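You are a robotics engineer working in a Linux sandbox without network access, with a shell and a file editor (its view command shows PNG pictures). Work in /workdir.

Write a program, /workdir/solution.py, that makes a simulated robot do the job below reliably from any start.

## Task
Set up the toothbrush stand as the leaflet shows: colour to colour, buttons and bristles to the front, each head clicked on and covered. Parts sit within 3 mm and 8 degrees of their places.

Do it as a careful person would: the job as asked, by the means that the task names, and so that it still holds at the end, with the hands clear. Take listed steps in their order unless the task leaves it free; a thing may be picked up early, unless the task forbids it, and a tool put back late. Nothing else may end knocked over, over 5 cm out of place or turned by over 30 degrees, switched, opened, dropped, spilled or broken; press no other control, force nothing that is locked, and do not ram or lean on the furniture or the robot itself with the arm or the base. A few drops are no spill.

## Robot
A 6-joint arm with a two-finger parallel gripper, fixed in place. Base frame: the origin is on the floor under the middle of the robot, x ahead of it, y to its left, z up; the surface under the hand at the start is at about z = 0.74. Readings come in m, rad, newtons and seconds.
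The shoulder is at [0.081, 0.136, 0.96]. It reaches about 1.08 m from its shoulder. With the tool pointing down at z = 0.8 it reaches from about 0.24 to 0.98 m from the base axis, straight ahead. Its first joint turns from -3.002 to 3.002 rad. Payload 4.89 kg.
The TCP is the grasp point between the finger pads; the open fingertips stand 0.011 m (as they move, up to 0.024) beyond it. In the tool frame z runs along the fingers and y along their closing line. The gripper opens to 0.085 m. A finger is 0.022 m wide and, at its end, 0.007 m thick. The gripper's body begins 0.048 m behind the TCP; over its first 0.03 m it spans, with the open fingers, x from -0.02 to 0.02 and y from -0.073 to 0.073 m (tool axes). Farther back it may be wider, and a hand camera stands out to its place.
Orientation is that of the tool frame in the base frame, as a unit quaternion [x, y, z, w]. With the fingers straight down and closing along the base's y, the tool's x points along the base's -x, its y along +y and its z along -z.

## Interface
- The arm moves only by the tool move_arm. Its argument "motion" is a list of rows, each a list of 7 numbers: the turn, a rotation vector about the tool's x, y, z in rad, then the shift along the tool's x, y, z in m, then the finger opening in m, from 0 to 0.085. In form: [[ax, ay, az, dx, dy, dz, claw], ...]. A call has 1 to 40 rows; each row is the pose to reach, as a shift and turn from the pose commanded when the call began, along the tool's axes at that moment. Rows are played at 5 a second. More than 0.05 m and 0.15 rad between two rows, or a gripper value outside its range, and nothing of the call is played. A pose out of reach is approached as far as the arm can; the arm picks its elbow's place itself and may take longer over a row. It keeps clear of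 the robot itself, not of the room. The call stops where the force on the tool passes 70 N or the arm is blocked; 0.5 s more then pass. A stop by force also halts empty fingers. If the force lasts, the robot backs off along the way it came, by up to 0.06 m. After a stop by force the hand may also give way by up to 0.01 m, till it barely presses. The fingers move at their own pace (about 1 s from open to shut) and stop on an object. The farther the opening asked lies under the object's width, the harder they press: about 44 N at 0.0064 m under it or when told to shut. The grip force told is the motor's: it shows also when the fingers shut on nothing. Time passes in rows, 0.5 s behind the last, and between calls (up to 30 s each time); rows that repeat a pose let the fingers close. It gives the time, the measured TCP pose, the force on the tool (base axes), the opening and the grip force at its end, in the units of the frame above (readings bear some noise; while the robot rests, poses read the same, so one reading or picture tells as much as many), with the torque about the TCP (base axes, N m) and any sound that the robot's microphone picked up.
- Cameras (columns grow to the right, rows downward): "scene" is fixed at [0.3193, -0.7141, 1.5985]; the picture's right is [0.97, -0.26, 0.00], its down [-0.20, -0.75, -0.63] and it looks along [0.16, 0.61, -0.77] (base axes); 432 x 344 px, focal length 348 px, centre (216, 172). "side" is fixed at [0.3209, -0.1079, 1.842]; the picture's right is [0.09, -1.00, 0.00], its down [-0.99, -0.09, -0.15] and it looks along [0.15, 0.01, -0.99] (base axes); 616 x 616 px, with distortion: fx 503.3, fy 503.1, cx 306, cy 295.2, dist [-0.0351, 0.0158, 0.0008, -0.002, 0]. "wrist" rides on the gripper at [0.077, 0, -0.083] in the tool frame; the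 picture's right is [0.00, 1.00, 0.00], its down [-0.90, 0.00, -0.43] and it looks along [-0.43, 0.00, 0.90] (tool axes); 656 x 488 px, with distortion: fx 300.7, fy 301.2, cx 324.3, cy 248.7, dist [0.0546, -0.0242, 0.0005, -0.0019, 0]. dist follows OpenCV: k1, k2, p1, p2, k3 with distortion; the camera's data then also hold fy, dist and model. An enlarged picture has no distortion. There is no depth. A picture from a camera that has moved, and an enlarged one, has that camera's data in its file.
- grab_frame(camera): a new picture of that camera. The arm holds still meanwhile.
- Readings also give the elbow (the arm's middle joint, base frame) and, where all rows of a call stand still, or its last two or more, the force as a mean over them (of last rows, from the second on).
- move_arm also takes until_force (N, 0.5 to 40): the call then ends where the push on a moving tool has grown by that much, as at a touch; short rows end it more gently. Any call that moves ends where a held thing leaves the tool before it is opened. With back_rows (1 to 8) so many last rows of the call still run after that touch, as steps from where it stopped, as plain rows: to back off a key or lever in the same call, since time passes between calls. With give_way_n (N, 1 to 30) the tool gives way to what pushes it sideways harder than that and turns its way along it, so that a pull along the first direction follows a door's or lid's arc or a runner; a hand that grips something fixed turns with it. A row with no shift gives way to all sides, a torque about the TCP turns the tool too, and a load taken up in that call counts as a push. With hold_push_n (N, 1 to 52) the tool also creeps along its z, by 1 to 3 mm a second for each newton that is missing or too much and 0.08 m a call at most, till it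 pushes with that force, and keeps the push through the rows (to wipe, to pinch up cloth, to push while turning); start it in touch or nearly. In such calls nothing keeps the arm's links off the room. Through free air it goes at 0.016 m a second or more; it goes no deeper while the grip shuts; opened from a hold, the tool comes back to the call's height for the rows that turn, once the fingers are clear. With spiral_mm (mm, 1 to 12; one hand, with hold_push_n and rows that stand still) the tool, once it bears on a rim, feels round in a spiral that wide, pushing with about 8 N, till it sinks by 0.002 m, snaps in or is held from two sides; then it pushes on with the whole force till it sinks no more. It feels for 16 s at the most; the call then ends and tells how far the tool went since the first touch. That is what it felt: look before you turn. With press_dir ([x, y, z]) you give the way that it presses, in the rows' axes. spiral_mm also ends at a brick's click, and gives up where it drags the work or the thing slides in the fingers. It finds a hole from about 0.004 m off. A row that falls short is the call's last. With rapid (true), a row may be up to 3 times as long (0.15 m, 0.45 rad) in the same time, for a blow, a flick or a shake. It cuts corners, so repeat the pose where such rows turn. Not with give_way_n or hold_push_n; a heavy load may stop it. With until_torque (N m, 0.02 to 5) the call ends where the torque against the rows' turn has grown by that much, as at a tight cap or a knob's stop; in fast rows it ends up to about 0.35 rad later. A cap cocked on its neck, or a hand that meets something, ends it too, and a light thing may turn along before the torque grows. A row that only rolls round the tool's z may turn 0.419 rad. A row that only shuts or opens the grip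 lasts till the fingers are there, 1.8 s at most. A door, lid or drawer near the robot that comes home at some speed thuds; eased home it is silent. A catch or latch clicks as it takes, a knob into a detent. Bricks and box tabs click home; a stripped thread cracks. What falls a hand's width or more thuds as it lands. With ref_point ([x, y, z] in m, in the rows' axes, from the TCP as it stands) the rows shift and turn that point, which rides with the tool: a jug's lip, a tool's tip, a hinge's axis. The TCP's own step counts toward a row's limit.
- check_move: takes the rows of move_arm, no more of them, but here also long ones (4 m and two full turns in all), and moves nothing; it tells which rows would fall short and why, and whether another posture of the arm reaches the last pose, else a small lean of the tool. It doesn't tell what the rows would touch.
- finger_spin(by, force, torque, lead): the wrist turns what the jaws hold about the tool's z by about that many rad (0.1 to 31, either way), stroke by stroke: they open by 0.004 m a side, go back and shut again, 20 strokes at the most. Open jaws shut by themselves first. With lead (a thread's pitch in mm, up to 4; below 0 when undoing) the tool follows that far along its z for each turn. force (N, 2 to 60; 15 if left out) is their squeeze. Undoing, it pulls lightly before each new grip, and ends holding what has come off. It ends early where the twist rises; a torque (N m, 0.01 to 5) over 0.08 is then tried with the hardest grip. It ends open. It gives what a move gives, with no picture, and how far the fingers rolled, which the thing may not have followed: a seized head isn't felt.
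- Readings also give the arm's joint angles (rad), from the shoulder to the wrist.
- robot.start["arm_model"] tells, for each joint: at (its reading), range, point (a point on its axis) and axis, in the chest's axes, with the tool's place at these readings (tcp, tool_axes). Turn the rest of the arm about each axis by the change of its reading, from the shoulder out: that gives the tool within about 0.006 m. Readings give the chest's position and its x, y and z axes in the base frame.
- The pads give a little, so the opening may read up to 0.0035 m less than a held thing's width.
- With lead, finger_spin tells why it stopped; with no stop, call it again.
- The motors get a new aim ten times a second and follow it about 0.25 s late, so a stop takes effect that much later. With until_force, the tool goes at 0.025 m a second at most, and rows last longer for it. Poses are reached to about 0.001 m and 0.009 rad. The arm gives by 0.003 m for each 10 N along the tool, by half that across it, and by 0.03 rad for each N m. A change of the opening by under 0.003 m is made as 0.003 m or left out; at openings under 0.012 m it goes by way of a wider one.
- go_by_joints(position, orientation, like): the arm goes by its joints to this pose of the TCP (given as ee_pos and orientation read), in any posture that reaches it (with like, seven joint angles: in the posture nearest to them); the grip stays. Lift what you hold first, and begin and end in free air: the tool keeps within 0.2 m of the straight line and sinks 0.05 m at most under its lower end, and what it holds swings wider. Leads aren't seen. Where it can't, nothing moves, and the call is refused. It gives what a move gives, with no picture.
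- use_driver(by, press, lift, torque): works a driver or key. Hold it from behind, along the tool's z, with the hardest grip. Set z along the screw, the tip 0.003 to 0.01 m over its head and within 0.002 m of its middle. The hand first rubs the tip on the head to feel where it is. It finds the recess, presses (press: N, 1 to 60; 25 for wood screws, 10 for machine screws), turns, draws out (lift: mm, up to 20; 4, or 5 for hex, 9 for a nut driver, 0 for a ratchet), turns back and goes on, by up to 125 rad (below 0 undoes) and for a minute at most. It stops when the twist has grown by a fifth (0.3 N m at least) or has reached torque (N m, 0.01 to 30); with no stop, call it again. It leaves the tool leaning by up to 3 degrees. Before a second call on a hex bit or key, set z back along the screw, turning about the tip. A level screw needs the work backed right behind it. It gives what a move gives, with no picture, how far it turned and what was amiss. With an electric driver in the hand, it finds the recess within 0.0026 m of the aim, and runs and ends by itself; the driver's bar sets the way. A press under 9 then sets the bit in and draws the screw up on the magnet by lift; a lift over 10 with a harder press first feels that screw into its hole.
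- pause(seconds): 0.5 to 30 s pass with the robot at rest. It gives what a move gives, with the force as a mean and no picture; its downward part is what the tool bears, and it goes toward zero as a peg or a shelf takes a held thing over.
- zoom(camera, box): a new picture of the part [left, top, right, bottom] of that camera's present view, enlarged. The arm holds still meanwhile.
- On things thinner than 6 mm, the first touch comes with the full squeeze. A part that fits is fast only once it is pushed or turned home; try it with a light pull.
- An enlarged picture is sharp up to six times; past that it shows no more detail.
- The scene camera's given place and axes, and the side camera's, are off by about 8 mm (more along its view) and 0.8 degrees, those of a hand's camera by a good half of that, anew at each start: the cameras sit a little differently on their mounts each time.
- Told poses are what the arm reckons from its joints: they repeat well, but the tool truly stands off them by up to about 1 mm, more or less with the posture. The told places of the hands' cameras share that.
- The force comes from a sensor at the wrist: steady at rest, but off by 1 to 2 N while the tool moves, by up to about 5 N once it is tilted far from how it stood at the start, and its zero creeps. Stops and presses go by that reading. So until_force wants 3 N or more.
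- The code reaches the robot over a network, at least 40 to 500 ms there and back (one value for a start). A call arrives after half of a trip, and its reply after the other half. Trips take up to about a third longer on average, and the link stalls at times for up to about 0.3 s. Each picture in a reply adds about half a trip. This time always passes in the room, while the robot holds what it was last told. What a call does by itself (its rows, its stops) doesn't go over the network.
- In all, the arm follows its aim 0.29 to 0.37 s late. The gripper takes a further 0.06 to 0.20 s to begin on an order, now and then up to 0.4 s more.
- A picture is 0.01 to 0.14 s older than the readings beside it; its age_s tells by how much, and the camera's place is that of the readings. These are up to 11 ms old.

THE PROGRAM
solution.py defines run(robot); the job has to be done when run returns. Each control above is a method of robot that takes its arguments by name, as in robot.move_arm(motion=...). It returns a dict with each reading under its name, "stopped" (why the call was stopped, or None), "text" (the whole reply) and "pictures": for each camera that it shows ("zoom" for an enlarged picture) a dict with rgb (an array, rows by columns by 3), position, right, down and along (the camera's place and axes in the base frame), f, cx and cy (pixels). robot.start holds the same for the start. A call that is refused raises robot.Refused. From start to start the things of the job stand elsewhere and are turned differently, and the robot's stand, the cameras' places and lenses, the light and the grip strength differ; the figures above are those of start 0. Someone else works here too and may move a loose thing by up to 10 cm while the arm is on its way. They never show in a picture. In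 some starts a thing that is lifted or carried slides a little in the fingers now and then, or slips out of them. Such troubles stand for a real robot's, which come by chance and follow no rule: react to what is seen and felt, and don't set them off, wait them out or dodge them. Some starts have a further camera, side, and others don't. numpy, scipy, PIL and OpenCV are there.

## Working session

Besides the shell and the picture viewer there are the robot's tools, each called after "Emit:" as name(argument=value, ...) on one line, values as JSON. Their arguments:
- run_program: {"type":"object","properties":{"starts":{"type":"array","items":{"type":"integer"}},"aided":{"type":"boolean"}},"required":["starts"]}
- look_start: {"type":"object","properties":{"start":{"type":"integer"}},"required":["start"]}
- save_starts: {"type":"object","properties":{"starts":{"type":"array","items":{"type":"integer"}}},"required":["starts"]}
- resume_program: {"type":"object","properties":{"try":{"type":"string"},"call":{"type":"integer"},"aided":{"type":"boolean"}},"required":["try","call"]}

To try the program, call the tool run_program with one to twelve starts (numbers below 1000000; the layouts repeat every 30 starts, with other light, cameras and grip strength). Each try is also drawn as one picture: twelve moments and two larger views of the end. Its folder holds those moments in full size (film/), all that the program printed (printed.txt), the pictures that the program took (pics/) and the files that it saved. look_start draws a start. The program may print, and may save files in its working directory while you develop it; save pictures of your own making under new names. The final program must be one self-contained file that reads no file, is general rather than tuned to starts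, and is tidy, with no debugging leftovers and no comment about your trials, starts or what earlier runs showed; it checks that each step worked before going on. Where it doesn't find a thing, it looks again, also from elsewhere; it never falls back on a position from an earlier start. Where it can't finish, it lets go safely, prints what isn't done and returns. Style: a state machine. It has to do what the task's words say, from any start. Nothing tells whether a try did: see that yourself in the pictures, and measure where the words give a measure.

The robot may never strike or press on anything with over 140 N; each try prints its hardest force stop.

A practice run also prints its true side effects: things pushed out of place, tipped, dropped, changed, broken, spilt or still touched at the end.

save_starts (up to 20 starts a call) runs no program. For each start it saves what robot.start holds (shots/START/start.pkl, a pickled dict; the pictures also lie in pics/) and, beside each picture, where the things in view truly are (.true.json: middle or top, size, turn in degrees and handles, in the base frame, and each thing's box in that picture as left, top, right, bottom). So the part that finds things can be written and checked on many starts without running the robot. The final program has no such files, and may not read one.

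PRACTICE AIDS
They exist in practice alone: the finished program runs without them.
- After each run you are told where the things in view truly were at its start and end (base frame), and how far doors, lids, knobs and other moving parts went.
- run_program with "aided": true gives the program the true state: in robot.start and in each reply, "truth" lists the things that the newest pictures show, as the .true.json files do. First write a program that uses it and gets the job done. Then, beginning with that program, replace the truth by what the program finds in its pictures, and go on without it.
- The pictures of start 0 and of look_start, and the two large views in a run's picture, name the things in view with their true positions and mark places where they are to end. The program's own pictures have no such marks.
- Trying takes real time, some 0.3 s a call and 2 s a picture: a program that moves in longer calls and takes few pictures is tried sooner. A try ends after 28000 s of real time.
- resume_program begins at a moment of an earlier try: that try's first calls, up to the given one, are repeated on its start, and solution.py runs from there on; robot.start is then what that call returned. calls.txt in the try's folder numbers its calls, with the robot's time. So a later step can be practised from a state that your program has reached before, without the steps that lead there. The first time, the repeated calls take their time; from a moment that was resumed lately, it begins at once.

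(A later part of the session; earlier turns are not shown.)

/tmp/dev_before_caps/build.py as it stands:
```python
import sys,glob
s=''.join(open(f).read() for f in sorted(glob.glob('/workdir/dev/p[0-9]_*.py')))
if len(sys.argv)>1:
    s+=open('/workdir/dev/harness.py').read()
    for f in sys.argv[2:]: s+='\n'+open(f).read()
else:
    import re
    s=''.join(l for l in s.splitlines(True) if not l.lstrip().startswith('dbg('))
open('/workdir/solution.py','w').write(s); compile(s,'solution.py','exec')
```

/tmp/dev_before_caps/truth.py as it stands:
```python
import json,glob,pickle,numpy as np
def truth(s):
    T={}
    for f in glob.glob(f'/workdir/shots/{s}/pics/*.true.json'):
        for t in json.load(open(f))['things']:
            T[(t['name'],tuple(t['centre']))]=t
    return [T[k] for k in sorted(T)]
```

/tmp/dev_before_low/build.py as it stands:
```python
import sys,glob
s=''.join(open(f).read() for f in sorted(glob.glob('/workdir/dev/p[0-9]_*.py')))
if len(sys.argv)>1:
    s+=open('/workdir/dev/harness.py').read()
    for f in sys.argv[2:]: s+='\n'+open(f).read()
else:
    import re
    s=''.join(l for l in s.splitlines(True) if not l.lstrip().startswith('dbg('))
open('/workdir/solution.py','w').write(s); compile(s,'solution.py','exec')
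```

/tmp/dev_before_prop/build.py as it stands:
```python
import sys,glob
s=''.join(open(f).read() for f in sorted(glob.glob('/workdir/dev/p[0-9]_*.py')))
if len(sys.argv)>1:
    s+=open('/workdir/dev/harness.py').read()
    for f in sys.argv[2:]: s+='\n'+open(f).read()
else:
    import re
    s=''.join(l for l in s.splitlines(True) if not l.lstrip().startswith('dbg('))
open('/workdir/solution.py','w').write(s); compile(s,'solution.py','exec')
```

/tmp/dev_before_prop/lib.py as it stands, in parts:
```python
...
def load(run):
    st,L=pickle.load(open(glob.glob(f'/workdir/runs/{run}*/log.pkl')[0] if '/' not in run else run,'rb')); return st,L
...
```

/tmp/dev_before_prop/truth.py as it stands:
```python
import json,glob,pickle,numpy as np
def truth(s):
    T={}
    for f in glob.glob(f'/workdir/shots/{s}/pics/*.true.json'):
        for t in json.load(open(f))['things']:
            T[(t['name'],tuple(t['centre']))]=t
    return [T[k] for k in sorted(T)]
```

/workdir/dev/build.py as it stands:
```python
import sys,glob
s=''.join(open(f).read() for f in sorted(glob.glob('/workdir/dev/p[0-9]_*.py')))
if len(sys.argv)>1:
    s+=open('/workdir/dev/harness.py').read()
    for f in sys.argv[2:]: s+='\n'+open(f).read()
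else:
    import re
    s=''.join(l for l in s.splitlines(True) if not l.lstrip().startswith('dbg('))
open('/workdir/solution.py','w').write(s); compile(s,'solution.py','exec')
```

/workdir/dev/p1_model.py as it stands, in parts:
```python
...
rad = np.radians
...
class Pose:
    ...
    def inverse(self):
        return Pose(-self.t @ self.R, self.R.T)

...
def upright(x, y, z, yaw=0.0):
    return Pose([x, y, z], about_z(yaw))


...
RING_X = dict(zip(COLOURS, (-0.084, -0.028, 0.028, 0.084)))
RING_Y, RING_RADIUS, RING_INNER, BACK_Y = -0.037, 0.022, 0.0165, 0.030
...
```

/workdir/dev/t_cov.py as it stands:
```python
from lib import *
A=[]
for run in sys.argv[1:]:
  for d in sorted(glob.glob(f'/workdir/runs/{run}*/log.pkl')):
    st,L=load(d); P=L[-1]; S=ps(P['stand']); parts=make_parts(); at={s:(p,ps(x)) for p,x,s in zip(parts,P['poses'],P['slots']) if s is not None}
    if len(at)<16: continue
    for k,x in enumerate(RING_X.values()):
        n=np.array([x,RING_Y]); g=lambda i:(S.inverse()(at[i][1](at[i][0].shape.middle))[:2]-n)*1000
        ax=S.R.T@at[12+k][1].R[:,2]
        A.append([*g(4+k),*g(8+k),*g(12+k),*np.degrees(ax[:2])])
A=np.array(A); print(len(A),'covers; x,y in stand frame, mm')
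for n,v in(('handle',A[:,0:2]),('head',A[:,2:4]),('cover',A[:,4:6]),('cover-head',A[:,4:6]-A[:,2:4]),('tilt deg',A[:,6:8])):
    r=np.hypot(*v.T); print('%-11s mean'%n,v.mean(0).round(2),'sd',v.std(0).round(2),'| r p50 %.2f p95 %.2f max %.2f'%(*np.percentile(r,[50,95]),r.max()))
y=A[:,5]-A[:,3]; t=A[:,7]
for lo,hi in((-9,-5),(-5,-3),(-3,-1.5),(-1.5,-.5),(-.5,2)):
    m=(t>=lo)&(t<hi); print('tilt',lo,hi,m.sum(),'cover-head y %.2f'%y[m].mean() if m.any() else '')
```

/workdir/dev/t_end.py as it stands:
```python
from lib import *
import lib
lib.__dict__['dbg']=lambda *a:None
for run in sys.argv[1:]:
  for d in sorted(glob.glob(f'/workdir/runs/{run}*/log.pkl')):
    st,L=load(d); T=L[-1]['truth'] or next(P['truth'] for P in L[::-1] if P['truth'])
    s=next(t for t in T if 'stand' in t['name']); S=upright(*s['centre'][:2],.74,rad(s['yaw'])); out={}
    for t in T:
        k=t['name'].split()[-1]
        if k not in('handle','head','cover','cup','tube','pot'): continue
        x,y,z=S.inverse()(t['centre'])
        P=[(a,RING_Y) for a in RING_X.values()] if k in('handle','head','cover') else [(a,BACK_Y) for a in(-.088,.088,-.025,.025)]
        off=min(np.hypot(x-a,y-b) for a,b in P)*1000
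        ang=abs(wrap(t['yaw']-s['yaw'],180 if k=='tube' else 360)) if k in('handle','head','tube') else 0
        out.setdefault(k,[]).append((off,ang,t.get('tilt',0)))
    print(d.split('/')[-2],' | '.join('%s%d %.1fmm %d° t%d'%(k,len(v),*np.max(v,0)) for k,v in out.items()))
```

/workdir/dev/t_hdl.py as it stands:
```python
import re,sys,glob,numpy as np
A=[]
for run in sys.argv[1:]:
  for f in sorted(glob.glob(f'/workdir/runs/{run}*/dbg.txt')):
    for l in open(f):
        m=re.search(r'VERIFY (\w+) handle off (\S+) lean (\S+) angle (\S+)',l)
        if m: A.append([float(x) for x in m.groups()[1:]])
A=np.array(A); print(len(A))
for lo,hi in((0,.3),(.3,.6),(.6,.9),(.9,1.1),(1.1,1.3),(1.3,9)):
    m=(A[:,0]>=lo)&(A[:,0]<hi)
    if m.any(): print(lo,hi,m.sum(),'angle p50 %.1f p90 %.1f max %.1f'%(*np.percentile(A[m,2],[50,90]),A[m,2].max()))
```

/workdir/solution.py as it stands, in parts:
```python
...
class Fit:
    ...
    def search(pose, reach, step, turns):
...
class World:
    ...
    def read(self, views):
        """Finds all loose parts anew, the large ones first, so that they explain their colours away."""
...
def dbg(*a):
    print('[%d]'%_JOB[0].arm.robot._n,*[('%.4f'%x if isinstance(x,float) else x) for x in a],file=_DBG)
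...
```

Emit:
run_program(starts=[50,51,52,53,54,55,56,59], aided=true)

```text
start 50: the program ran to its end; ended at 729 s after 379 calls; force stops 0; side effects: none; picture: runs/037_start50/film.png
truly, at the start (base frame, m): toothbrush stand middle [0.578, 0.003, 0.754], turned 0.0 degrees; red toothbrush handle middle [0.452, 0.257, 0.818], turned -79.0 degrees; head cover middle [0.6, -0.109, 0.756], turned -90.0 degrees; yellow toothbrush handle middle [0.68, 0.113, 0.818], turned -143.0 degrees; head cover middle [0.553, -0.198, 0.756], turned -106.0 degrees; green toothbrush handle middle [0.548, 0.322, 0.818], turned -47.0 degrees; head cover middle [0.552, -0.287, 0.756], turned -96.0 degrees; blue toothbrush handle middle [0.504, 0.196, 0.818], turned -129.0 degrees; head cover middle [0.504, -0.21, 0.756], turned -77.0 degrees; rinse cup middle [0.646, 0.41, 0.779], turned 142.0 degrees; toothpaste tube middle [0.608, 0.19, 0.8], turned -120.0 degrees; floss pot middle [0.482, -0.376, 0.764], turned 82.0 degrees; rinse cup middle [0.652, -0.217, 0.779], turned -138.0 degrees; red brush head middle [0.762, -0.222, 0.786], turned -106.0 degrees; yellow brush head middle [0.787, -0.137, 0.786], turned -106.0 degrees; green brush head middle [0.749, -0.264, 0.786], turned -106.0 degrees
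truly, at the end (base frame, m): toothbrush stand middle [0.578, 0.003, 0.754], turned 0.0 degrees; red toothbrush handle middle [0.494, -0.034, 0.826], turned -1.0 degrees; head cover middle [0.494, -0.033, 0.941], turned -135.0 degrees; yellow toothbrush handle middle [0.55, -0.035, 0.826], turned 0.0 degrees; head cover middle [0.55, -0.033, 0.941], turned -166.0 degrees; green toothbrush handle middle [0.606, -0.035, 0.826], turned 1.0 degrees; head cover middle [0.662, -0.034, 0.942], turned -92.0 degrees; blue toothbrush handle middle [0.662, -0.035, 0.826], turned -1.0 degrees; head cover middle [0.606, -0.033, 0.942], turned -62.0 degrees; rinse cup middle [0.666, 0.033, 0.787], turned 67.0 degrees; toothpaste tube middle [0.552, 0.033, 0.808], turned -180.0 degrees; floss pot middle [0.603, 0.033, 0.772], turned 128.0 degrees; rinse cup middle [0.49, 0.033, 0.787], turned -124.0 degrees; red brush head middle [0.494, -0.034, 0.919], turned 2.0 degrees; yellow brush head middle [0.55, -0.035, 0.919], turned 1.0 degrees; green brush head middle [0.606, -0.035, 0.919], turned 0.0 degrees
carry: the arm was stopped (stopped in row 1: the held thing left the tool; the commanded pose is now the measured one)
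The stand is set up.
pictures 124 real 725 s

start 51: the program ran to its end; ended at 752 s after 394 calls; force stops 0; side effects: none; picture: runs/037_start51/film.png
truly, at the start (base frame, m): toothbrush stand middle [0.699, -0.048, 0.754], turned 152.0 degrees; red toothbrush handle middle [0.666, 0.201, 0.818], turned -96.0 degrees; head cover middle [0.505, -0.259, 0.756], turned -66.0 degrees; yellow toothbrush handle middle [0.653, 0.104, 0.818], turned -124.0 degrees; head cover middle [0.605, -0.203, 0.756], turned -41.0 degrees; green toothbrush handle middle [0.604, 0.315, 0.818], turned -86.0 degrees; head cover middle [0.511, -0.371, 0.756], turned -113.0 degrees; blue toothbrush handle middle [0.592, 0.139, 0.818], turned -99.0 degrees; head cover middle [0.523, -0.423, 0.756], turned -27.0 degrees; rinse cup middle [0.676, 0.266, 0.779], turned 100.0 degrees; toothpaste tube middle [0.749, 0.121, 0.8], turned -139.0 degrees; floss pot middle [0.498, -0.189, 0.764], turned -11.0 degrees; rinse cup middle [0.804, -0.249, 0.779], turned -163.0 degrees; red brush head middle [0.703, -0.338, 0.786], turned -64.0 degrees; yellow brush head middle [0.665, -0.258, 0.786], turned -64.0 degrees; green brush head middle [0.722, -0.377, 0.786], turned -64.0 degrees
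truly, at the end (base frame, m): toothbrush stand middle [0.699, -0.048, 0.754], turned 152.0 degrees; red toothbrush handle middle [0.791, -0.055, 0.826], turned 152.0 degrees; head cover middle [0.741, -0.03, 0.941], turned 26.0 degrees; yellow toothbrush handle middle [0.742, -0.028, 0.826], turned 152.0 degrees; head cover middle [0.79, -0.056, 0.941], turned 50.0 degrees; green toothbrush handle middle [0.692, -0.002, 0.826], turned 151.0 degrees; head cover middle [0.692, -0.003, 0.941], turned 24.0 degrees; blue toothbrush handle middle [0.643, 0.025, 0.826], turned 150.0 degrees; head cover middle [0.642, 0.023, 0.942], turned 109.0 degrees; rinse cup middle [0.607, -0.032, 0.787], turned 57.0 degrees; toothpaste tube middle [0.707, -0.087, 0.808], turned 152.0 degrees; floss pot middle [0.663, -0.062, 0.772], turned 170.0 degrees; rinse cup middle [0.762, -0.116, 0.787], turned -147.0 degrees; red brush head middle [0.791, -0.055, 0.919], turned 152.0 degrees; yellow brush head middle [0.742, -0.028, 0.919], turned 152.0 degrees; green brush head middle [0.692, -0.002, 0.919], turned 152.0 degrees
approach: the cup isn't where it seemed to be
The stand is set up.
pictures 129 real 729 s

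start 52: the program ran to its end; ended at 684 s after 366 calls; force stops 0; side effects: none; picture: runs/037_start52/film.png
truly, at the start (base frame, m): toothbrush stand middle [0.639, 0.02, 0.754], turned -100.0 degrees; red toothbrush handle middle [0.47, 0.24, 0.818], turned -63.0 degrees; head cover middle [0.484, -0.193, 0.756], turned -87.0 degrees; yellow toothbrush handle middle [0.68, 0.215, 0.818], turned -143.0 degrees; head cover middle [0.548, -0.292, 0.756], turned -68.0 degrees; green toothbrush handle middle [0.624, 0.225, 0.818], turned -55.0 degrees; head cover middle [0.462, -0.339, 0.756], turned -90.0 degrees; blue toothbrush handle middle [0.54, 0.192, 0.818], turned -130.0 degrees; head cover middle [0.45, -0.288, 0.756], turned -57.0 degrees; rinse cup middle [0.483, 0.072, 0.779], turned -145.0 degrees; toothpaste tube middle [0.567, 0.314, 0.8], turned -108.0 degrees; floss pot middle [0.794, -0.041, 0.764], turned -129.0 degrees; rinse cup middle [0.711, -0.295, 0.779], turned -6.0 degrees; red brush head middle [0.627, -0.346, 0.786], turned -86.0 degrees; yellow brush head middle [0.62, -0.258, 0.786], turned -86.0 degrees; green brush head middle [0.63, -0.39, 0.786], turned -86.0 degrees
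truly, at the end (base frame, m): toothbrush stand middle [0.639, 0.02, 0.754], turned -100.0 degrees; red toothbrush handle middle [0.618, 0.11, 0.826], turned -101.0 degrees; head cover middle [0.619, 0.11, 0.941], turned -51.0 degrees; yellow toothbrush handle middle [0.608, 0.055, 0.826], turned -100.0 degrees; head cover middle [0.609, 0.054, 0.941], turned -162.0 degrees; green toothbrush handle middle [0.598, -0.001, 0.826], turned -100.0 degrees; head cover middle [0.59, -0.056, 0.941], turned -175.0 degrees; blue toothbrush handle middle [0.588, -0.056, 0.826], turned -100.0 degrees; head cover middle [0.599, -0.001, 0.941], turned -142.0 degrees; rinse cup middle [0.685, 0.102, 0.787], turned -140.0 degrees; toothpaste tube middle [0.674, 0.039, 0.808], turned -99.0 degrees; floss pot middle [0.664, -0.01, 0.772], turned 160.0 degrees; rinse cup middle [0.653, -0.072, 0.787], turned 0.0 degrees; red brush head middle [0.618, 0.11, 0.919], turned -99.0 degrees; yellow brush head middle [0.608, 0.055, 0.919], turned -99.0 degrees; green brush head middle [0.598, -0.001, 0.919], turned -99.0 degrees
verify: the green handle is off by 0.4 mm and 7 degrees
The stand is set up.
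pictures 119 real 700 s

start 53: the program ran to its end; ended at 739 s after 353 calls; force stops 0; side effects: none; picture: runs/037_start53/film.png
truly, at the start (base frame, m): toothbrush stand middle [0.583, -0.143, 0.754], turned -100.0 degrees; red toothbrush handle middle [0.599, 0.119, 0.818], turned -113.0 degrees; head cover middle [0.41, -0.331, 0.756], turned -81.0 degrees; yellow toothbrush handle middle [0.625, 0.036, 0.818], turned -147.0 degrees; head cover middle [0.505, -0.438, 0.756], turned -124.0 degrees; green toothbrush handle middle [0.413, 0.141, 0.818], turned -77.0 degrees; head cover middle [0.418, -0.428, 0.756], turned -61.0 degrees; blue toothbrush handle middle [0.412, 0.023, 0.818], turned -133.0 degrees; head cover middle [0.497, -0.507, 0.756], turned -69.0 degrees; rinse cup middle [0.756, 0.003, 0.779], turned -116.0 degrees; toothpaste tube middle [0.704, 0.107, 0.8], turned -9.0 degrees; floss pot middle [0.731, -0.4, 0.764], turned -65.0 degrees; rinse cup middle [0.728, -0.265, 0.779], turned 51.0 degrees; red brush head middle [0.603, -0.433, 0.786], turned -70.0 degrees; yellow brush head middle [0.572, -0.351, 0.786], turned -70.0 degrees; green brush head middle [0.618, -0.475, 0.786], turned -70.0 degrees
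truly, at the end (base frame, m): toothbrush stand middle [0.583, -0.143, 0.754], turned -100.0 degrees; red toothbrush handle middle [0.561, -0.054, 0.826], turned -100.0 degrees; head cover middle [0.562, -0.054, 0.941], turned -30.0 degrees; yellow toothbrush handle middle [0.552, -0.109, 0.826], turned -100.0 degrees; head cover middle [0.553, -0.109, 0.941], turned -73.0 degrees; green toothbrush handle middle [0.542, -0.165, 0.826], turned -100.0 degrees; head cover middle [0.543, -0.165, 0.941], turned -11.0 degrees; blue toothbrush handle middle [0.532, -0.22, 0.826], turned -99.0 degrees; head cover middle [0.534, -0.22, 0.941], turned -18.0 degrees; rinse cup middle [0.598, -0.234, 0.787], turned -141.0 degrees; toothpaste tube middle [0.616, -0.122, 0.808], turned -99.0 degrees; floss pot middle [0.609, -0.172, 0.772], turned -105.0 degrees; rinse cup middle [0.627, -0.061, 0.787], turned 57.0 degrees; red brush head middle [0.561, -0.054, 0.919], turned -99.0 degrees; yellow brush head middle [0.552, -0.109, 0.919], turned -99.0 degrees; green brush head middle [0.542, -0.165, 0.919], turned -100.0 degrees
The stand is set up.
pictures 117 real 715 s

start 54: the program ran to its end; ended at 701 s after 355 calls; force stops 0; side effects: none; picture: runs/037_start54/film.png
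truly, at the start (base frame, m): toothbrush stand middle [0.574, 0.052, 0.754], turned 30.0 degrees; red toothbrush handle middle [0.447, 0.294, 0.818], turned -103.0 degrees; head cover middle [0.386, -0.057, 0.756], turned -55.0 degrees; yellow toothbrush handle middle [0.458, 0.23, 0.818], turned -125.0 degrees; head cover middle [0.345, -0.174, 0.756], turned -78.0 degrees; green toothbrush handle middle [0.356, 0.353, 0.818], turned -71.0 degrees; head cover middle [0.512, -0.315, 0.756], turned -125.0 degrees; blue toothbrush handle middle [0.362, 0.116, 0.818], turned -85.0 degrees; head cover middle [0.429, -0.315, 0.756], turned -89.0 degrees; rinse cup middle [0.562, 0.278, 0.779], turned -47.0 degrees; toothpaste tube middle [0.558, 0.379, 0.8], turned 73.0 degrees; floss pot middle [0.547, -0.397, 0.764], turned 39.0 degrees; rinse cup middle [0.479, -0.182, 0.779], turned -133.0 degrees; red brush head middle [0.602, -0.228, 0.786], turned -86.0 degrees; yellow brush head middle [0.597, -0.14, 0.786], turned -86.0 degrees; green brush head middle [0.605, -0.272, 0.786], turned -86.0 degrees
truly, at the end (base frame, m): toothbrush stand middle [0.574, 0.052, 0.754], turned 30.0 degrees; red toothbrush handle middle [0.52, -0.022, 0.826], turned 31.0 degrees; head cover middle [0.519, -0.021, 0.941], turned -86.0 degrees; yellow toothbrush handle middle [0.569, 0.006, 0.826], turned 32.0 degrees; head cover middle [0.568, 0.008, 0.941], turned -32.0 degrees; green toothbrush handle middle [0.617, 0.035, 0.826], turned 30.0 degrees; head cover middle [0.617, 0.036, 0.941], turned 160.0 degrees; blue toothbrush handle middle [0.665, 0.063, 0.826], turned 29.0 degrees; head cover middle [0.665, 0.065, 0.941], turned -164.0 degrees; rinse cup middle [0.482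, 0.034, 0.787], turned -121.0 degrees; toothpaste tube middle [0.537, 0.065, 0.808], turned 30.0 degrees; floss pot middle [0.58, 0.091, 0.772], turned 98.0 degrees; rinse cup middle [0.634, 0.123, 0.787], turned -87.0 degrees; red brush head middle [0.52, -0.022, 0.919], turned 30.0 degrees; yellow brush head middle [0.569, 0.006, 0.919], turned 30.0 degrees; green brush head middle [0.617, 0.035, 0.919], turned 30.0 degrees
The stand is set up.
pictures 114 real 689 s

start 55: the program ran to its end; ended at 845 s after 395 calls; force stops 0; side effects: none; picture: runs/037_start55/film.png
truly, at the start (base frame, m): toothbrush stand middle [0.671, -0.078, 0.754], turned -91.0 degrees; red toothbrush handle middle [0.525, 0.143, 0.818], turned -70.0 degrees; head cover middle [0.645, -0.295, 0.756], turned -116.0 degrees; yellow toothbrush handle middle [0.622, 0.135, 0.818], turned -83.0 degrees; head cover middle [0.646, -0.233, 0.756], turned -91.0 degrees; green toothbrush handle middle [0.707, 0.273, 0.818], turned -95.0 degrees; head cover middle [0.582, -0.405, 0.756], turned -44.0 degrees; blue toothbrush handle middle [0.515, 0.055, 0.818], turned -91.0 degrees; head cover middle [0.659, -0.485, 0.756], turned -69.0 degrees; rinse cup middle [0.549, -0.15, 0.779], turned 64.0 degrees; toothpaste tube middle [0.759, 0.193, 0.8], turned -117.0 degrees; floss pot middle [0.701, -0.302, 0.764], turned 149.0 degrees; rinse cup middle [0.845, -0.177, 0.779], turned 86.0 degrees; red brush head middle [0.809, -0.358, 0.786], turned -82.0 degrees; yellow brush head middle [0.796, -0.271, 0.786], turned -82.0 degrees; green brush head middle [0.816, -0.402, 0.786], turned -82.0 degrees
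truly, at the end (base frame, m): toothbrush stand middle [0.671, -0.078, 0.754], turned -91.0 degrees; red toothbrush handle middle [0.635, 0.006, 0.826], turned -90.0 degrees; head cover middle [0.636, -0.05, 0.941], turned 3.0 degrees; yellow toothbrush handle middle [0.634, -0.05, 0.826], turned -92.0 degrees; head cover middle [0.636, 0.007, 0.941], turned 178.0 degrees; green toothbrush handle middle [0.633, -0.106, 0.826], turned -91.0 degrees; head cover middle [0.635, -0.106, 0.941], turned -14.0 degrees; blue toothbrush handle middle [0.632, -0.162, 0.826], turned -89.0 degrees; head cover middle [0.634, -0.162, 0.941], turned 57.0 degrees; rinse cup middle [0.702, 0.009, 0.787], turned 78.0 degrees; toothpaste tube middle [0.702, -0.054, 0.808], turned 89.0 degrees; floss pot middle [0.701, -0.103, 0.772], turned 95.0 degrees; rinse cup middle [0.699, -0.167, 0.787], turned 72.0 degrees; red brush head middle [0.635, 0.006, 0.919], turned -89.0 degrees; yellow brush head middle [0.634, -0.05, 0.919], turned -91.0 degrees; green brush head middle [0.633, -0.106, 0.919], turned -90.0 degrees
aim: the green handle doesn't sit well in the fingers
The stand is set up.
pictures 129 real 807 s

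start 56: the program ran to its end; ended at 615 s after 341 calls; force stops 0; side effects: none; picture: runs/037_start56/film.png
truly, at the start (base frame, m): toothbrush stand middle [0.519, 0.051, 0.754], turned -91.0 degrees; red toothbrush handle middle [0.456, 0.304, 0.818], turned -87.0 degrees; head cover middle [0.498, -0.131, 0.756], turned -116.0 degrees; yellow toothbrush handle middle [0.553, 0.253, 0.818], turned -129.0 degrees; head cover middle [0.429, -0.16, 0.756], turned -100.0 degrees; green toothbrush handle middle [0.504, 0.421, 0.818], turned -43.0 degrees; head cover middle [0.364, -0.174, 0.756], turned -128.0 degrees; blue toothbrush handle middle [0.401, 0.202, 0.818], turned -133.0 degrees; head cover middle [0.38, -0.344, 0.756], turned -76.0 degrees; rinse cup middle [0.638, 0.087, 0.779], turned -173.0 degrees; toothpaste tube middle [0.354, 0.283, 0.8], turned -34.0 degrees; floss pot middle [0.639, -0.126, 0.764], turned 47.0 degrees; rinse cup middle [0.375, 0.012, 0.779], turned 171.0 degrees; red brush head middle [0.49, -0.295, 0.786], turned -119.0 degrees; yellow brush head middle [0.533, -0.219, 0.786], turned -119.0 degrees; green brush head middle [0.468, -0.334, 0.786], turned -119.0 degrees
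truly, at the end (base frame, m): toothbrush stand middle [0.519, 0.051, 0.754], turned -91.0 degrees; red toothbrush handle middle [0.483, 0.136, 0.826], turned -90.0 degrees; head cover middle [0.485, 0.136, 0.942], turned -87.0 degrees; yellow toothbrush handle middle [0.482, 0.08, 0.826], turned -90.0 degrees; head cover middle [0.484, 0.08, 0.942], turned -70.0 degrees; green toothbrush handle middle [0.481, 0.024, 0.826], turned -89.0 degrees; head cover middle [0.483, 0.024, 0.942], turned -54.0 degrees; blue toothbrush handle middle [0.481, -0.033, 0.826], turned -91.0 degrees; head cover middle [0.483, -0.033, 0.941], turned -2.0 degrees; rinse cup middle [0.55, 0.139, 0.787], turned -174.0 degrees; toothpaste tube middle [0.55, 0.077, 0.808], turned -90.0 degrees; floss pot middle [0.549, 0.026, 0.772], turned 2.0 degrees; rinse cup middle [0.548, -0.037, 0.787], turned -174.0 degrees; red brush head middle [0.483, 0.136, 0.919], turned -90.0 degrees; yellow brush head middle [0.482, 0.08, 0.92], turned -91.0 degrees; green brush head middle [0.481, 0.024, 0.919], turned -90.0 degrees
The stand is set up.
pictures 113 real 634 s

start 59: the program ran to its end; ended at 746 s after 371 calls; force stops 0; side effects: none; picture: runs/037_start59/film.png
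truly, at the start (base frame, m): toothbrush stand middle [0.57, -0.063, 0.754], turned -90.0 degrees; red toothbrush handle middle [0.426, 0.208, 0.818], turned -51.0 degrees; head cover middle [0.517, -0.268, 0.756], turned 94.0 degrees; yellow toothbrush handle middle [0.581, 0.176, 0.818], turned -147.0 degrees; head cover middle [0.428, -0.233, 0.756], turned -104.0 degrees; green toothbrush handle middle [0.448, 0.297, 0.818], turned -96.0 degrees; head cover middle [0.511, -0.429, 0.756], turned 41.0 degrees; blue toothbrush handle middle [0.439, 0.018, 0.818], turned -98.0 degrees; head cover middle [0.527, -0.38, 0.756], turned -79.0 degrees; rinse cup middle [0.715, 0.005, 0.779], turned -118.0 degrees; toothpaste tube middle [0.571, 0.111, 0.8], turned 34.0 degrees; floss pot middle [0.703, -0.133, 0.764], turned 155.0 degrees; rinse cup middle [0.452, -0.123, 0.779], turned 166.0 degrees; red brush head middle [0.616, -0.365, 0.786], turned -106.0 degrees; yellow brush head middle [0.641, -0.28, 0.786], turned -106.0 degrees; green brush head middle [0.604, -0.407, 0.786], turned -106.0 degrees
truly, at the end (base frame, m): toothbrush stand middle [0.57, -0.063, 0.754], turned -90.0 degrees; red toothbrush handle middle [0.533, 0.021, 0.826], turned -89.0 degrees; head cover middle [0.534, 0.02, 0.941], turned -100.0 degrees; yellow toothbrush handle middle [0.534, -0.036, 0.826], turned -90.0 degrees; head cover middle [0.535, -0.035, 0.942], turned -59.0 degrees; green toothbrush handle middle [0.533, -0.091, 0.826], turned -89.0 degrees; head cover middle [0.535, -0.148, 0.941], turned 101.0 degrees; blue toothbrush handle middle [0.534, -0.148, 0.826], turned -90.0 degrees; head cover middle [0.535, -0.091, 0.942], turned -3.0 degrees; rinse cup middle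 [0.601, -0.151, 0.787], turned -133.0 degrees; toothpaste tube middle [0.601, -0.038, 0.808], turned -89.0 degrees; floss pot middle [0.601, -0.088, 0.772], turned 111.0 degrees; rinse cup middle [0.6, 0.025, 0.787], turned 166.0 degrees; red brush head middle [0.533, 0.021, 0.919], turned -89.0 degrees; yellow brush head middle [0.534, -0.036, 0.92], turned -88.0 degrees; green brush head middle [0.533, -0.091, 0.92], turned -89.0 degrees
grasp: the arm met something on the way to the cup
The stand is set up.
pictures 127 real 720 s
```

```bash
cd /workdir/dev && python3 t_cov.py 037; python3 t_hdl.py 037; python3 t_end.py 037; grep -h "TEXT" ../runs/037_*/dbg.txt; grep -c "left" ../runs/037_*/dbg.txt; grep -B14 -A8 "TROUBLE" ../runs/037_start59/dbg.txt | cut -c1-210
```

```text
32 covers; x,y in stand frame, mm
handle      mean [-0.03 -0.32] sd [0.4  0.37] | r p50 0.59 p95 0.96 max 1.32
head        mean [-0.03 -0.21] sd [0.51 0.48] | r p50 0.63 p95 1.14 max 1.28
cover       mean [0.03 1.49] sd [0.61 0.63] | r p50 1.67 p95 2.40 max 2.94
cover-head  mean [0.05 1.69] sd [0.32 0.39] | r p50 1.86 p95 2.16 max 2.29
tilt deg    mean [-0.   -1.09] sd [0.1  1.03] | r p50 1.07 p95 3.00 max 3.19
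tilt -9 -5 0 
tilt -5 -3 2 cover-head y 1.74
tilt -3 -1.5 7 cover-head y 1.37
tilt -1.5 -0.5 13 cover-head y 1.80
tilt -0.5 2 10 cover-head y 1.77
33
0 0.3 1 angle p50 0.7 p90 0.7 max 0.7
0.3 0.6 9 angle p50 0.6 p90 2.7 max 7.3
0.6 0.9 16 angle p50 0.8 p90 1.2 max 2.6
0.9 1.1 4 angle p50 0.6 p90 1.0 max 1.0
1.1 1.3 3 angle p50 1.1 p90 1.3 max 1.4
037_start50 handle4 1.0mm 1° t0 | cover4 1.0mm 0° t3 | cup2 0.0mm 0° t0 | tube1 1.0mm 0° t0 | pot1 0.0mm 0° t0 | head3 1.0mm 2° t0
037_start51 handle4 1.2mm 2° t0 | cover4 1.5mm 0° t2 | cup2 1.2mm 0° t0 | tube1 0.8mm 0° t0 | pot1 0.8mm 0° t0 | head3 1.0mm 0° t0
037_start52 handle4 1.2mm 1° t0 | cover4 2.0mm 0° t2 | cup2 1.3mm 0° t0 | tube1 1.2mm 1° t0 | pot1 0.3mm 0° t0 | head3 1.2mm 1° t0
037_start53 handle4 0.9mm 1° t0 | cover4 2.1mm 0° t1 | cup2 1.1mm 0° t0 | tube1 1.8mm 1° t0 | pot1 1.2mm 0° t0 | head3 0.9mm 1° t0
037_start54 handle4 1.1mm 2° t0 | cover4 3.1mm 0° t2 | cup2 1.6mm 0° t0 | tube1 0.6mm 0° t0 | pot1 0.8mm 0° t0 | head3 1.1mm 0° t0
037_start55 handle4 0.9mm 2° t0 | cover4 1.6mm 0° t4 | cup2 0.7mm 0° t0 | tube1 0.7mm 0° t0 | pot1 0.7mm 0° t0 | head3 0.8mm 2° t0
037_start56 handle4 0.8mm 2° t0 | cover4 2.5mm 0° t2 | cup2 0.8mm 0° t0 | tube1 1.6mm 1° t0 | pot1 0.7mm 0° t0 | head3 0.6mm 1° t0
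037_start59 handle4 1.4mm 1° t0 | cover4 2.2mm 0° t3 | cup2 1.0mm 0° t0 | tube1 1.0mm 1° t0 | pot1 1.0mm 0° t0 | head3 1.4mm 2° t0
../runs/037_start50/dbg.txt:29
../runs/037_start51/dbg.txt:32
../runs/037_start52/dbg.txt:29
../runs/037_start53/dbg.txt:28
../runs/037_start54/dbg.txt:27
../runs/037_start55/dbg.txt:27
../runs/037_start56/dbg.txt:27
../runs/037_start59/dbg.txt:33
[38]    there? blue handle 0.6121
[38]    there? cup 0.8060
[38]    there? cup 0.7225
[38]    there? floss 0.7378
[38]    there? cover 0.7579
[38]    there? cover 0.5884
[38]    there? cover 0.7208
[38]    there? red head 0.9082
[38]    there? yellow head 0.9154
[38]    there? blue head 0.8852
[39]    locate cup moved [1.0086 0.4592] at [ 0.4515 -0.1224] yaw 0.0 share 0.8194 254 colour 0.6297
[39] == GRASP left cup t 82.6000
[40]    play 8 {'until_force': 6} [ 0.4511 -0.1224  0.8424] e [-0.4 -0.   0.4] F [-0.5, 0.2, 0.4] w 0.0712 g 0.0000  
[41]    play 8 {'until_force': 5} [ 0.4514 -0.1224  0.8334] e [-0.1 -0.  25.2] F [-0.7, 0.1, 2.5] w 0.0712 g 0.7000 stopped in row 4: the force on the tool changed by 
[41] !! TROUBLE GRASP the arm met something on the way to the cup
[41] == RECOVER left cup t 90.3000
[41] == SURVEY left cup t 90.3000
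[42]    play 4  [ 0.4518 -0.1217  0.9381] e [0.4 0.7 0.2] F [-0.5, 0.2, -0.3] w 0.0712 g 0.1000  
[43]    play 6  [ 0.4534 -0.0793  1.0805] e [0.4 0.6 0.3] F [-0.2, -0.1, -0.7] w 0.0852 g 0.1000  
[44]    TRUE rinse cup [ 0.456 -0.066  0.779] 165.0000 {'tilt': 0, 'foot_top_z': [0.74, 0.818]}
[45]    play 9  [ 0.3082 -0.3423  1.0809] e [ 0.4 -0.5  0.7] F [-0.4, 0.2, -0.2] w 0.0852 g 0.1000  
[47]    play 8  [ 0.5213 -0.4681  1.08  ] e [ 1.1  0.3 -0.2] F [-0.5, 0.4, -0.4] w 0.0852 g 0.1000  
[49]    play 7  [ 0.6569 -0.2933  1.0799] e [-0.9 -0.4 -0.3] F [-0.4, 0.1, 0.3] w 0.0852 g 0.1000  
```

```bash
cd /workdir/dev && cat >> t_cov.py <<'E'
if len(A)<=48: print(A.round(1))
E
python3 t_cov.py 037 | tail -32; grep -h "VERIFY cover" ../runs/037_start54/dbg.txt
```

```text
[[ 0.6 -0.6  0.6 -0.8  0.7  1.1  0.  -1.3]
 [ 0.4 -0.6  0.9 -0.1  1.1  1.1 -0.  -1.2]
 [ 0.6 -0.3  0.8  0.   0.8  1.6  0.1 -3.2]
 [-0.1 -0.3  0.5  0.2  0.8  1.3 -0.  -2.7]
 [-0.7 -0.  -0.9 -0.  -0.9  1.4 -0.1 -0.3]
 [-0.7 -0.3 -1.   0.1 -0.7  1.2 -0.1 -0.4]
 [ 0.1  0.2 -0.4  0.2 -1.4  1.2  0.  -1.7]
 [-0.8 -0.5 -1.  -0.  -1.1  1.3 -0.  -1.1]
 [-0.3  0.2 -0.4  0.2 -0.7  2.3  0.1  0.5]
 [-0.1 -0.   0.2  0.3  0.2  2.  -0.1 -1.4]
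 [ 0.  -0.6  0.2  0.   0.3  1.6  0.  -0.8]
 [ 0.3 -0.6  0.4 -0.1  0.3  1.8  0.   0.6]
 [-0.2 -1.3 -0.6 -1.1 -0.5  0.8  0.1 -0.5]
 [-0.3  0.1 -0.4 -0.1 -0.6  2.  -0.  -0.9]
 [ 0.2 -0.8  0.3 -0.6  0.1  1.6  0.  -1. ]
 [-0.1 -0.8  0.1 -0.4  0.4  1.5  0.   0.4]
 [ 0.1 -0.6 -0.4 -1.1 -0.5  0.1 -0.2 -1.7]
 [-0.2 -0.4 -0.2 -0.7  0.4  0.2 -0.2 -1.8]
 [ 0.1 -0.2  0.3 -0.9  0.6  0.3 -0.2 -2.2]
 [ 0.3 -0.2  0.1 -1.   0.8  0.4 -0.1 -1.1]
 [-0.8 -0.6 -0.9 -0.7 -0.8  1.4  0.  -1.1]
 [ 0.2 -0.6  0.2  0.   0.2  2.  -0.  -3.1]
 [-0.3 -0.5  0.1 -0.6 -0.   1.4  0.  -0.6]
 [ 0.3 -0.4  0.2 -0.4  0.1  1.5 -0.  -2.9]
 [-0.   0.4 -0.1  0.3  0.2  2.4  0.1 -1.4]
 [ 0.3  0.2  0.1  0.3 -0.1  2.1 -0.  -1.2]
 [-0.2 -0.2 -0.1 -0.3 -0.1  1.7  0.2  0.4]
 [ 0.7 -0.5  0.6 -0.2  0.8  1.6  0.1  0.4]
 [-0.2 -0.6  0.1 -0.3 -0.   1.8  0.1 -0.5]
 [ 0.   0.4  0.1  1.  -0.2  2.9  0.1 -0.5]
 [-0.6 -0.2 -0.5  0.4  0.1  2.  -0.  -0.4]
 [ 0.4 -0.2  0.4 -0.3  0.6  2.   0.2 -2.2]]
[304] == VERIFY cover on the red head t 587.4000
[305]    VERIFY cover on the red head off 1.2370 lean 1.7606 angle 1.7606 seated True
[319] == VERIFY cover on the yellow head t 620.6000
[320]    VERIFY cover on the yellow head off 1.1250 lean 1.8388 angle 1.8388 seated True
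[334] == VERIFY cover on the green head t 652.6000
[335]    VERIFY cover on the green head off 1.2468 lean 2.2453 angle 2.2453 seated True
[349] == VERIFY cover on the blue head t 685.6000
[350]    VERIFY cover on the blue head off 1.4794 lean 1.0772 angle 1.0772 seated True
```

```bash
cd /workdir/dev && cat > t_cov2.py <<'E'
from lib import *
A=[]
for run in sys.argv[1:]:
  for d in sorted(glob.glob(f'/workdir/runs/{run}*/log.pkl')):
    st,L=load(d); T=L[-1]['truth'] or next(P['truth'] for P in L[::-1] if P['truth'])
    s=next(t for t in T if 'stand' in t['name']); S=upright(*s['centre'][:2],.74,rad(s['yaw']))
    g=lambda k:np.array([S.inverse()(t['centre'])[:2] for t in T if t['name'].endswith(k)])
    H,C=g('handle'),g('cover')
    for x in RING_X.values():
        n=np.array([x,RING_Y]); h,c=(P[np.linalg.norm(P-n,axis=1).argmin()]-n for P in(H,C))
        if max(np.hypot(*h),np.hypot(*c))<.01: A.append([*h*1000,*c*1000])
A=np.array(A); print(len(A))
for n,v,q in(('handle',A[:,:2],(.167+.034,.167+.1)),('cover',A[:,2:],(.167+.034,.167+.1)),('cover-handle',A[:,2:]-A[:,:2],(.167,.167))):
    sd=np.sqrt(np.maximum(v.var(0)-q,0)); print('%-13s mean'%n,v.mean(0).round(2),'sd less rounding',sd.round(2),'raw max %.1f'%np.hypot(*v.T).max())
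E
python3 t_cov2.py 028 029 030 031 032 033; python3 t_cov2.py 037
```

```text
160
handle        mean [0.02 0.01] sd less rounding [0.4  0.36] raw max 1.7
cover         mean [0.09 1.62] sd less rounding [0.5  0.39] raw max 3.0
cover-handle  mean [0.07 1.61] sd less rounding [0.38 0.23] raw max 2.2
32
handle        mean [ 0.11 -0.08] sd less rounding [0.3  0.33] raw max 1.4
cover         mean [0.08 1.45] sd less rounding [0.39 0.2 ] raw max 3.1
cover-handle  mean [-0.03  1.53] sd less rounding [0.13 0.31] raw max 2.2
```

```bash
cd /workdir && python3 - <<'E'
import glob,re,numpy as np
for runs in(('028','029','030','031','032','033'),('037',)):
    n=0;rim=0;second=0;F=[]
    for r in runs:
      for f in glob.glob(f'runs/{r}*/dbg.txt'):
        L=open(f).read().split('\n')
        for i,l in enumerate(L):
            if re.search(r'== INSERT \w+ handle',l):
                blk=[]
                for m in L[i+1:]:
                    if '==' in m: break
                    blk.append(m)
                lefts=[float(m.split()[2]) for m in blk if re.search(r'\]\s+left ',m)]
                if not lefts: continue
                n+=1; rim+=lefts[0]>17; second+=len(lefts)>1
                p=[m for m in blk if 'play' in m]
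                fx=eval(re.search(r'F (\[.*?\])',p[0]).group(1)); F.append(np.hypot(*fx[:2]))
    print(runs,n,'rim',rim,'second push',second,'side force p50 %.1f max %.1f'%(np.median(F),max(F)))
E
python3 dev/build.py && cp solution.py /tmp/final_v2.py && md5sum solution.py && grep -c dbg solution.py; awk 'length>120' solution.py | wc -l; python3 -m pyflakes solution.py 2>&1 | head; grep -n "open(\|pickle\|truth" solution.py
```

```text
('028', '029', '030', '031', '032', '033') 167 rim 0 second push 0 side force p50 0.7 max 2.6
('037',) 33 rim 0 second push 0 side force p50 0.9 max 1.6
db0aade5ebee27ee406ae8855b097559  solution.py
0
0
python3.13: No module named pyflakes
```

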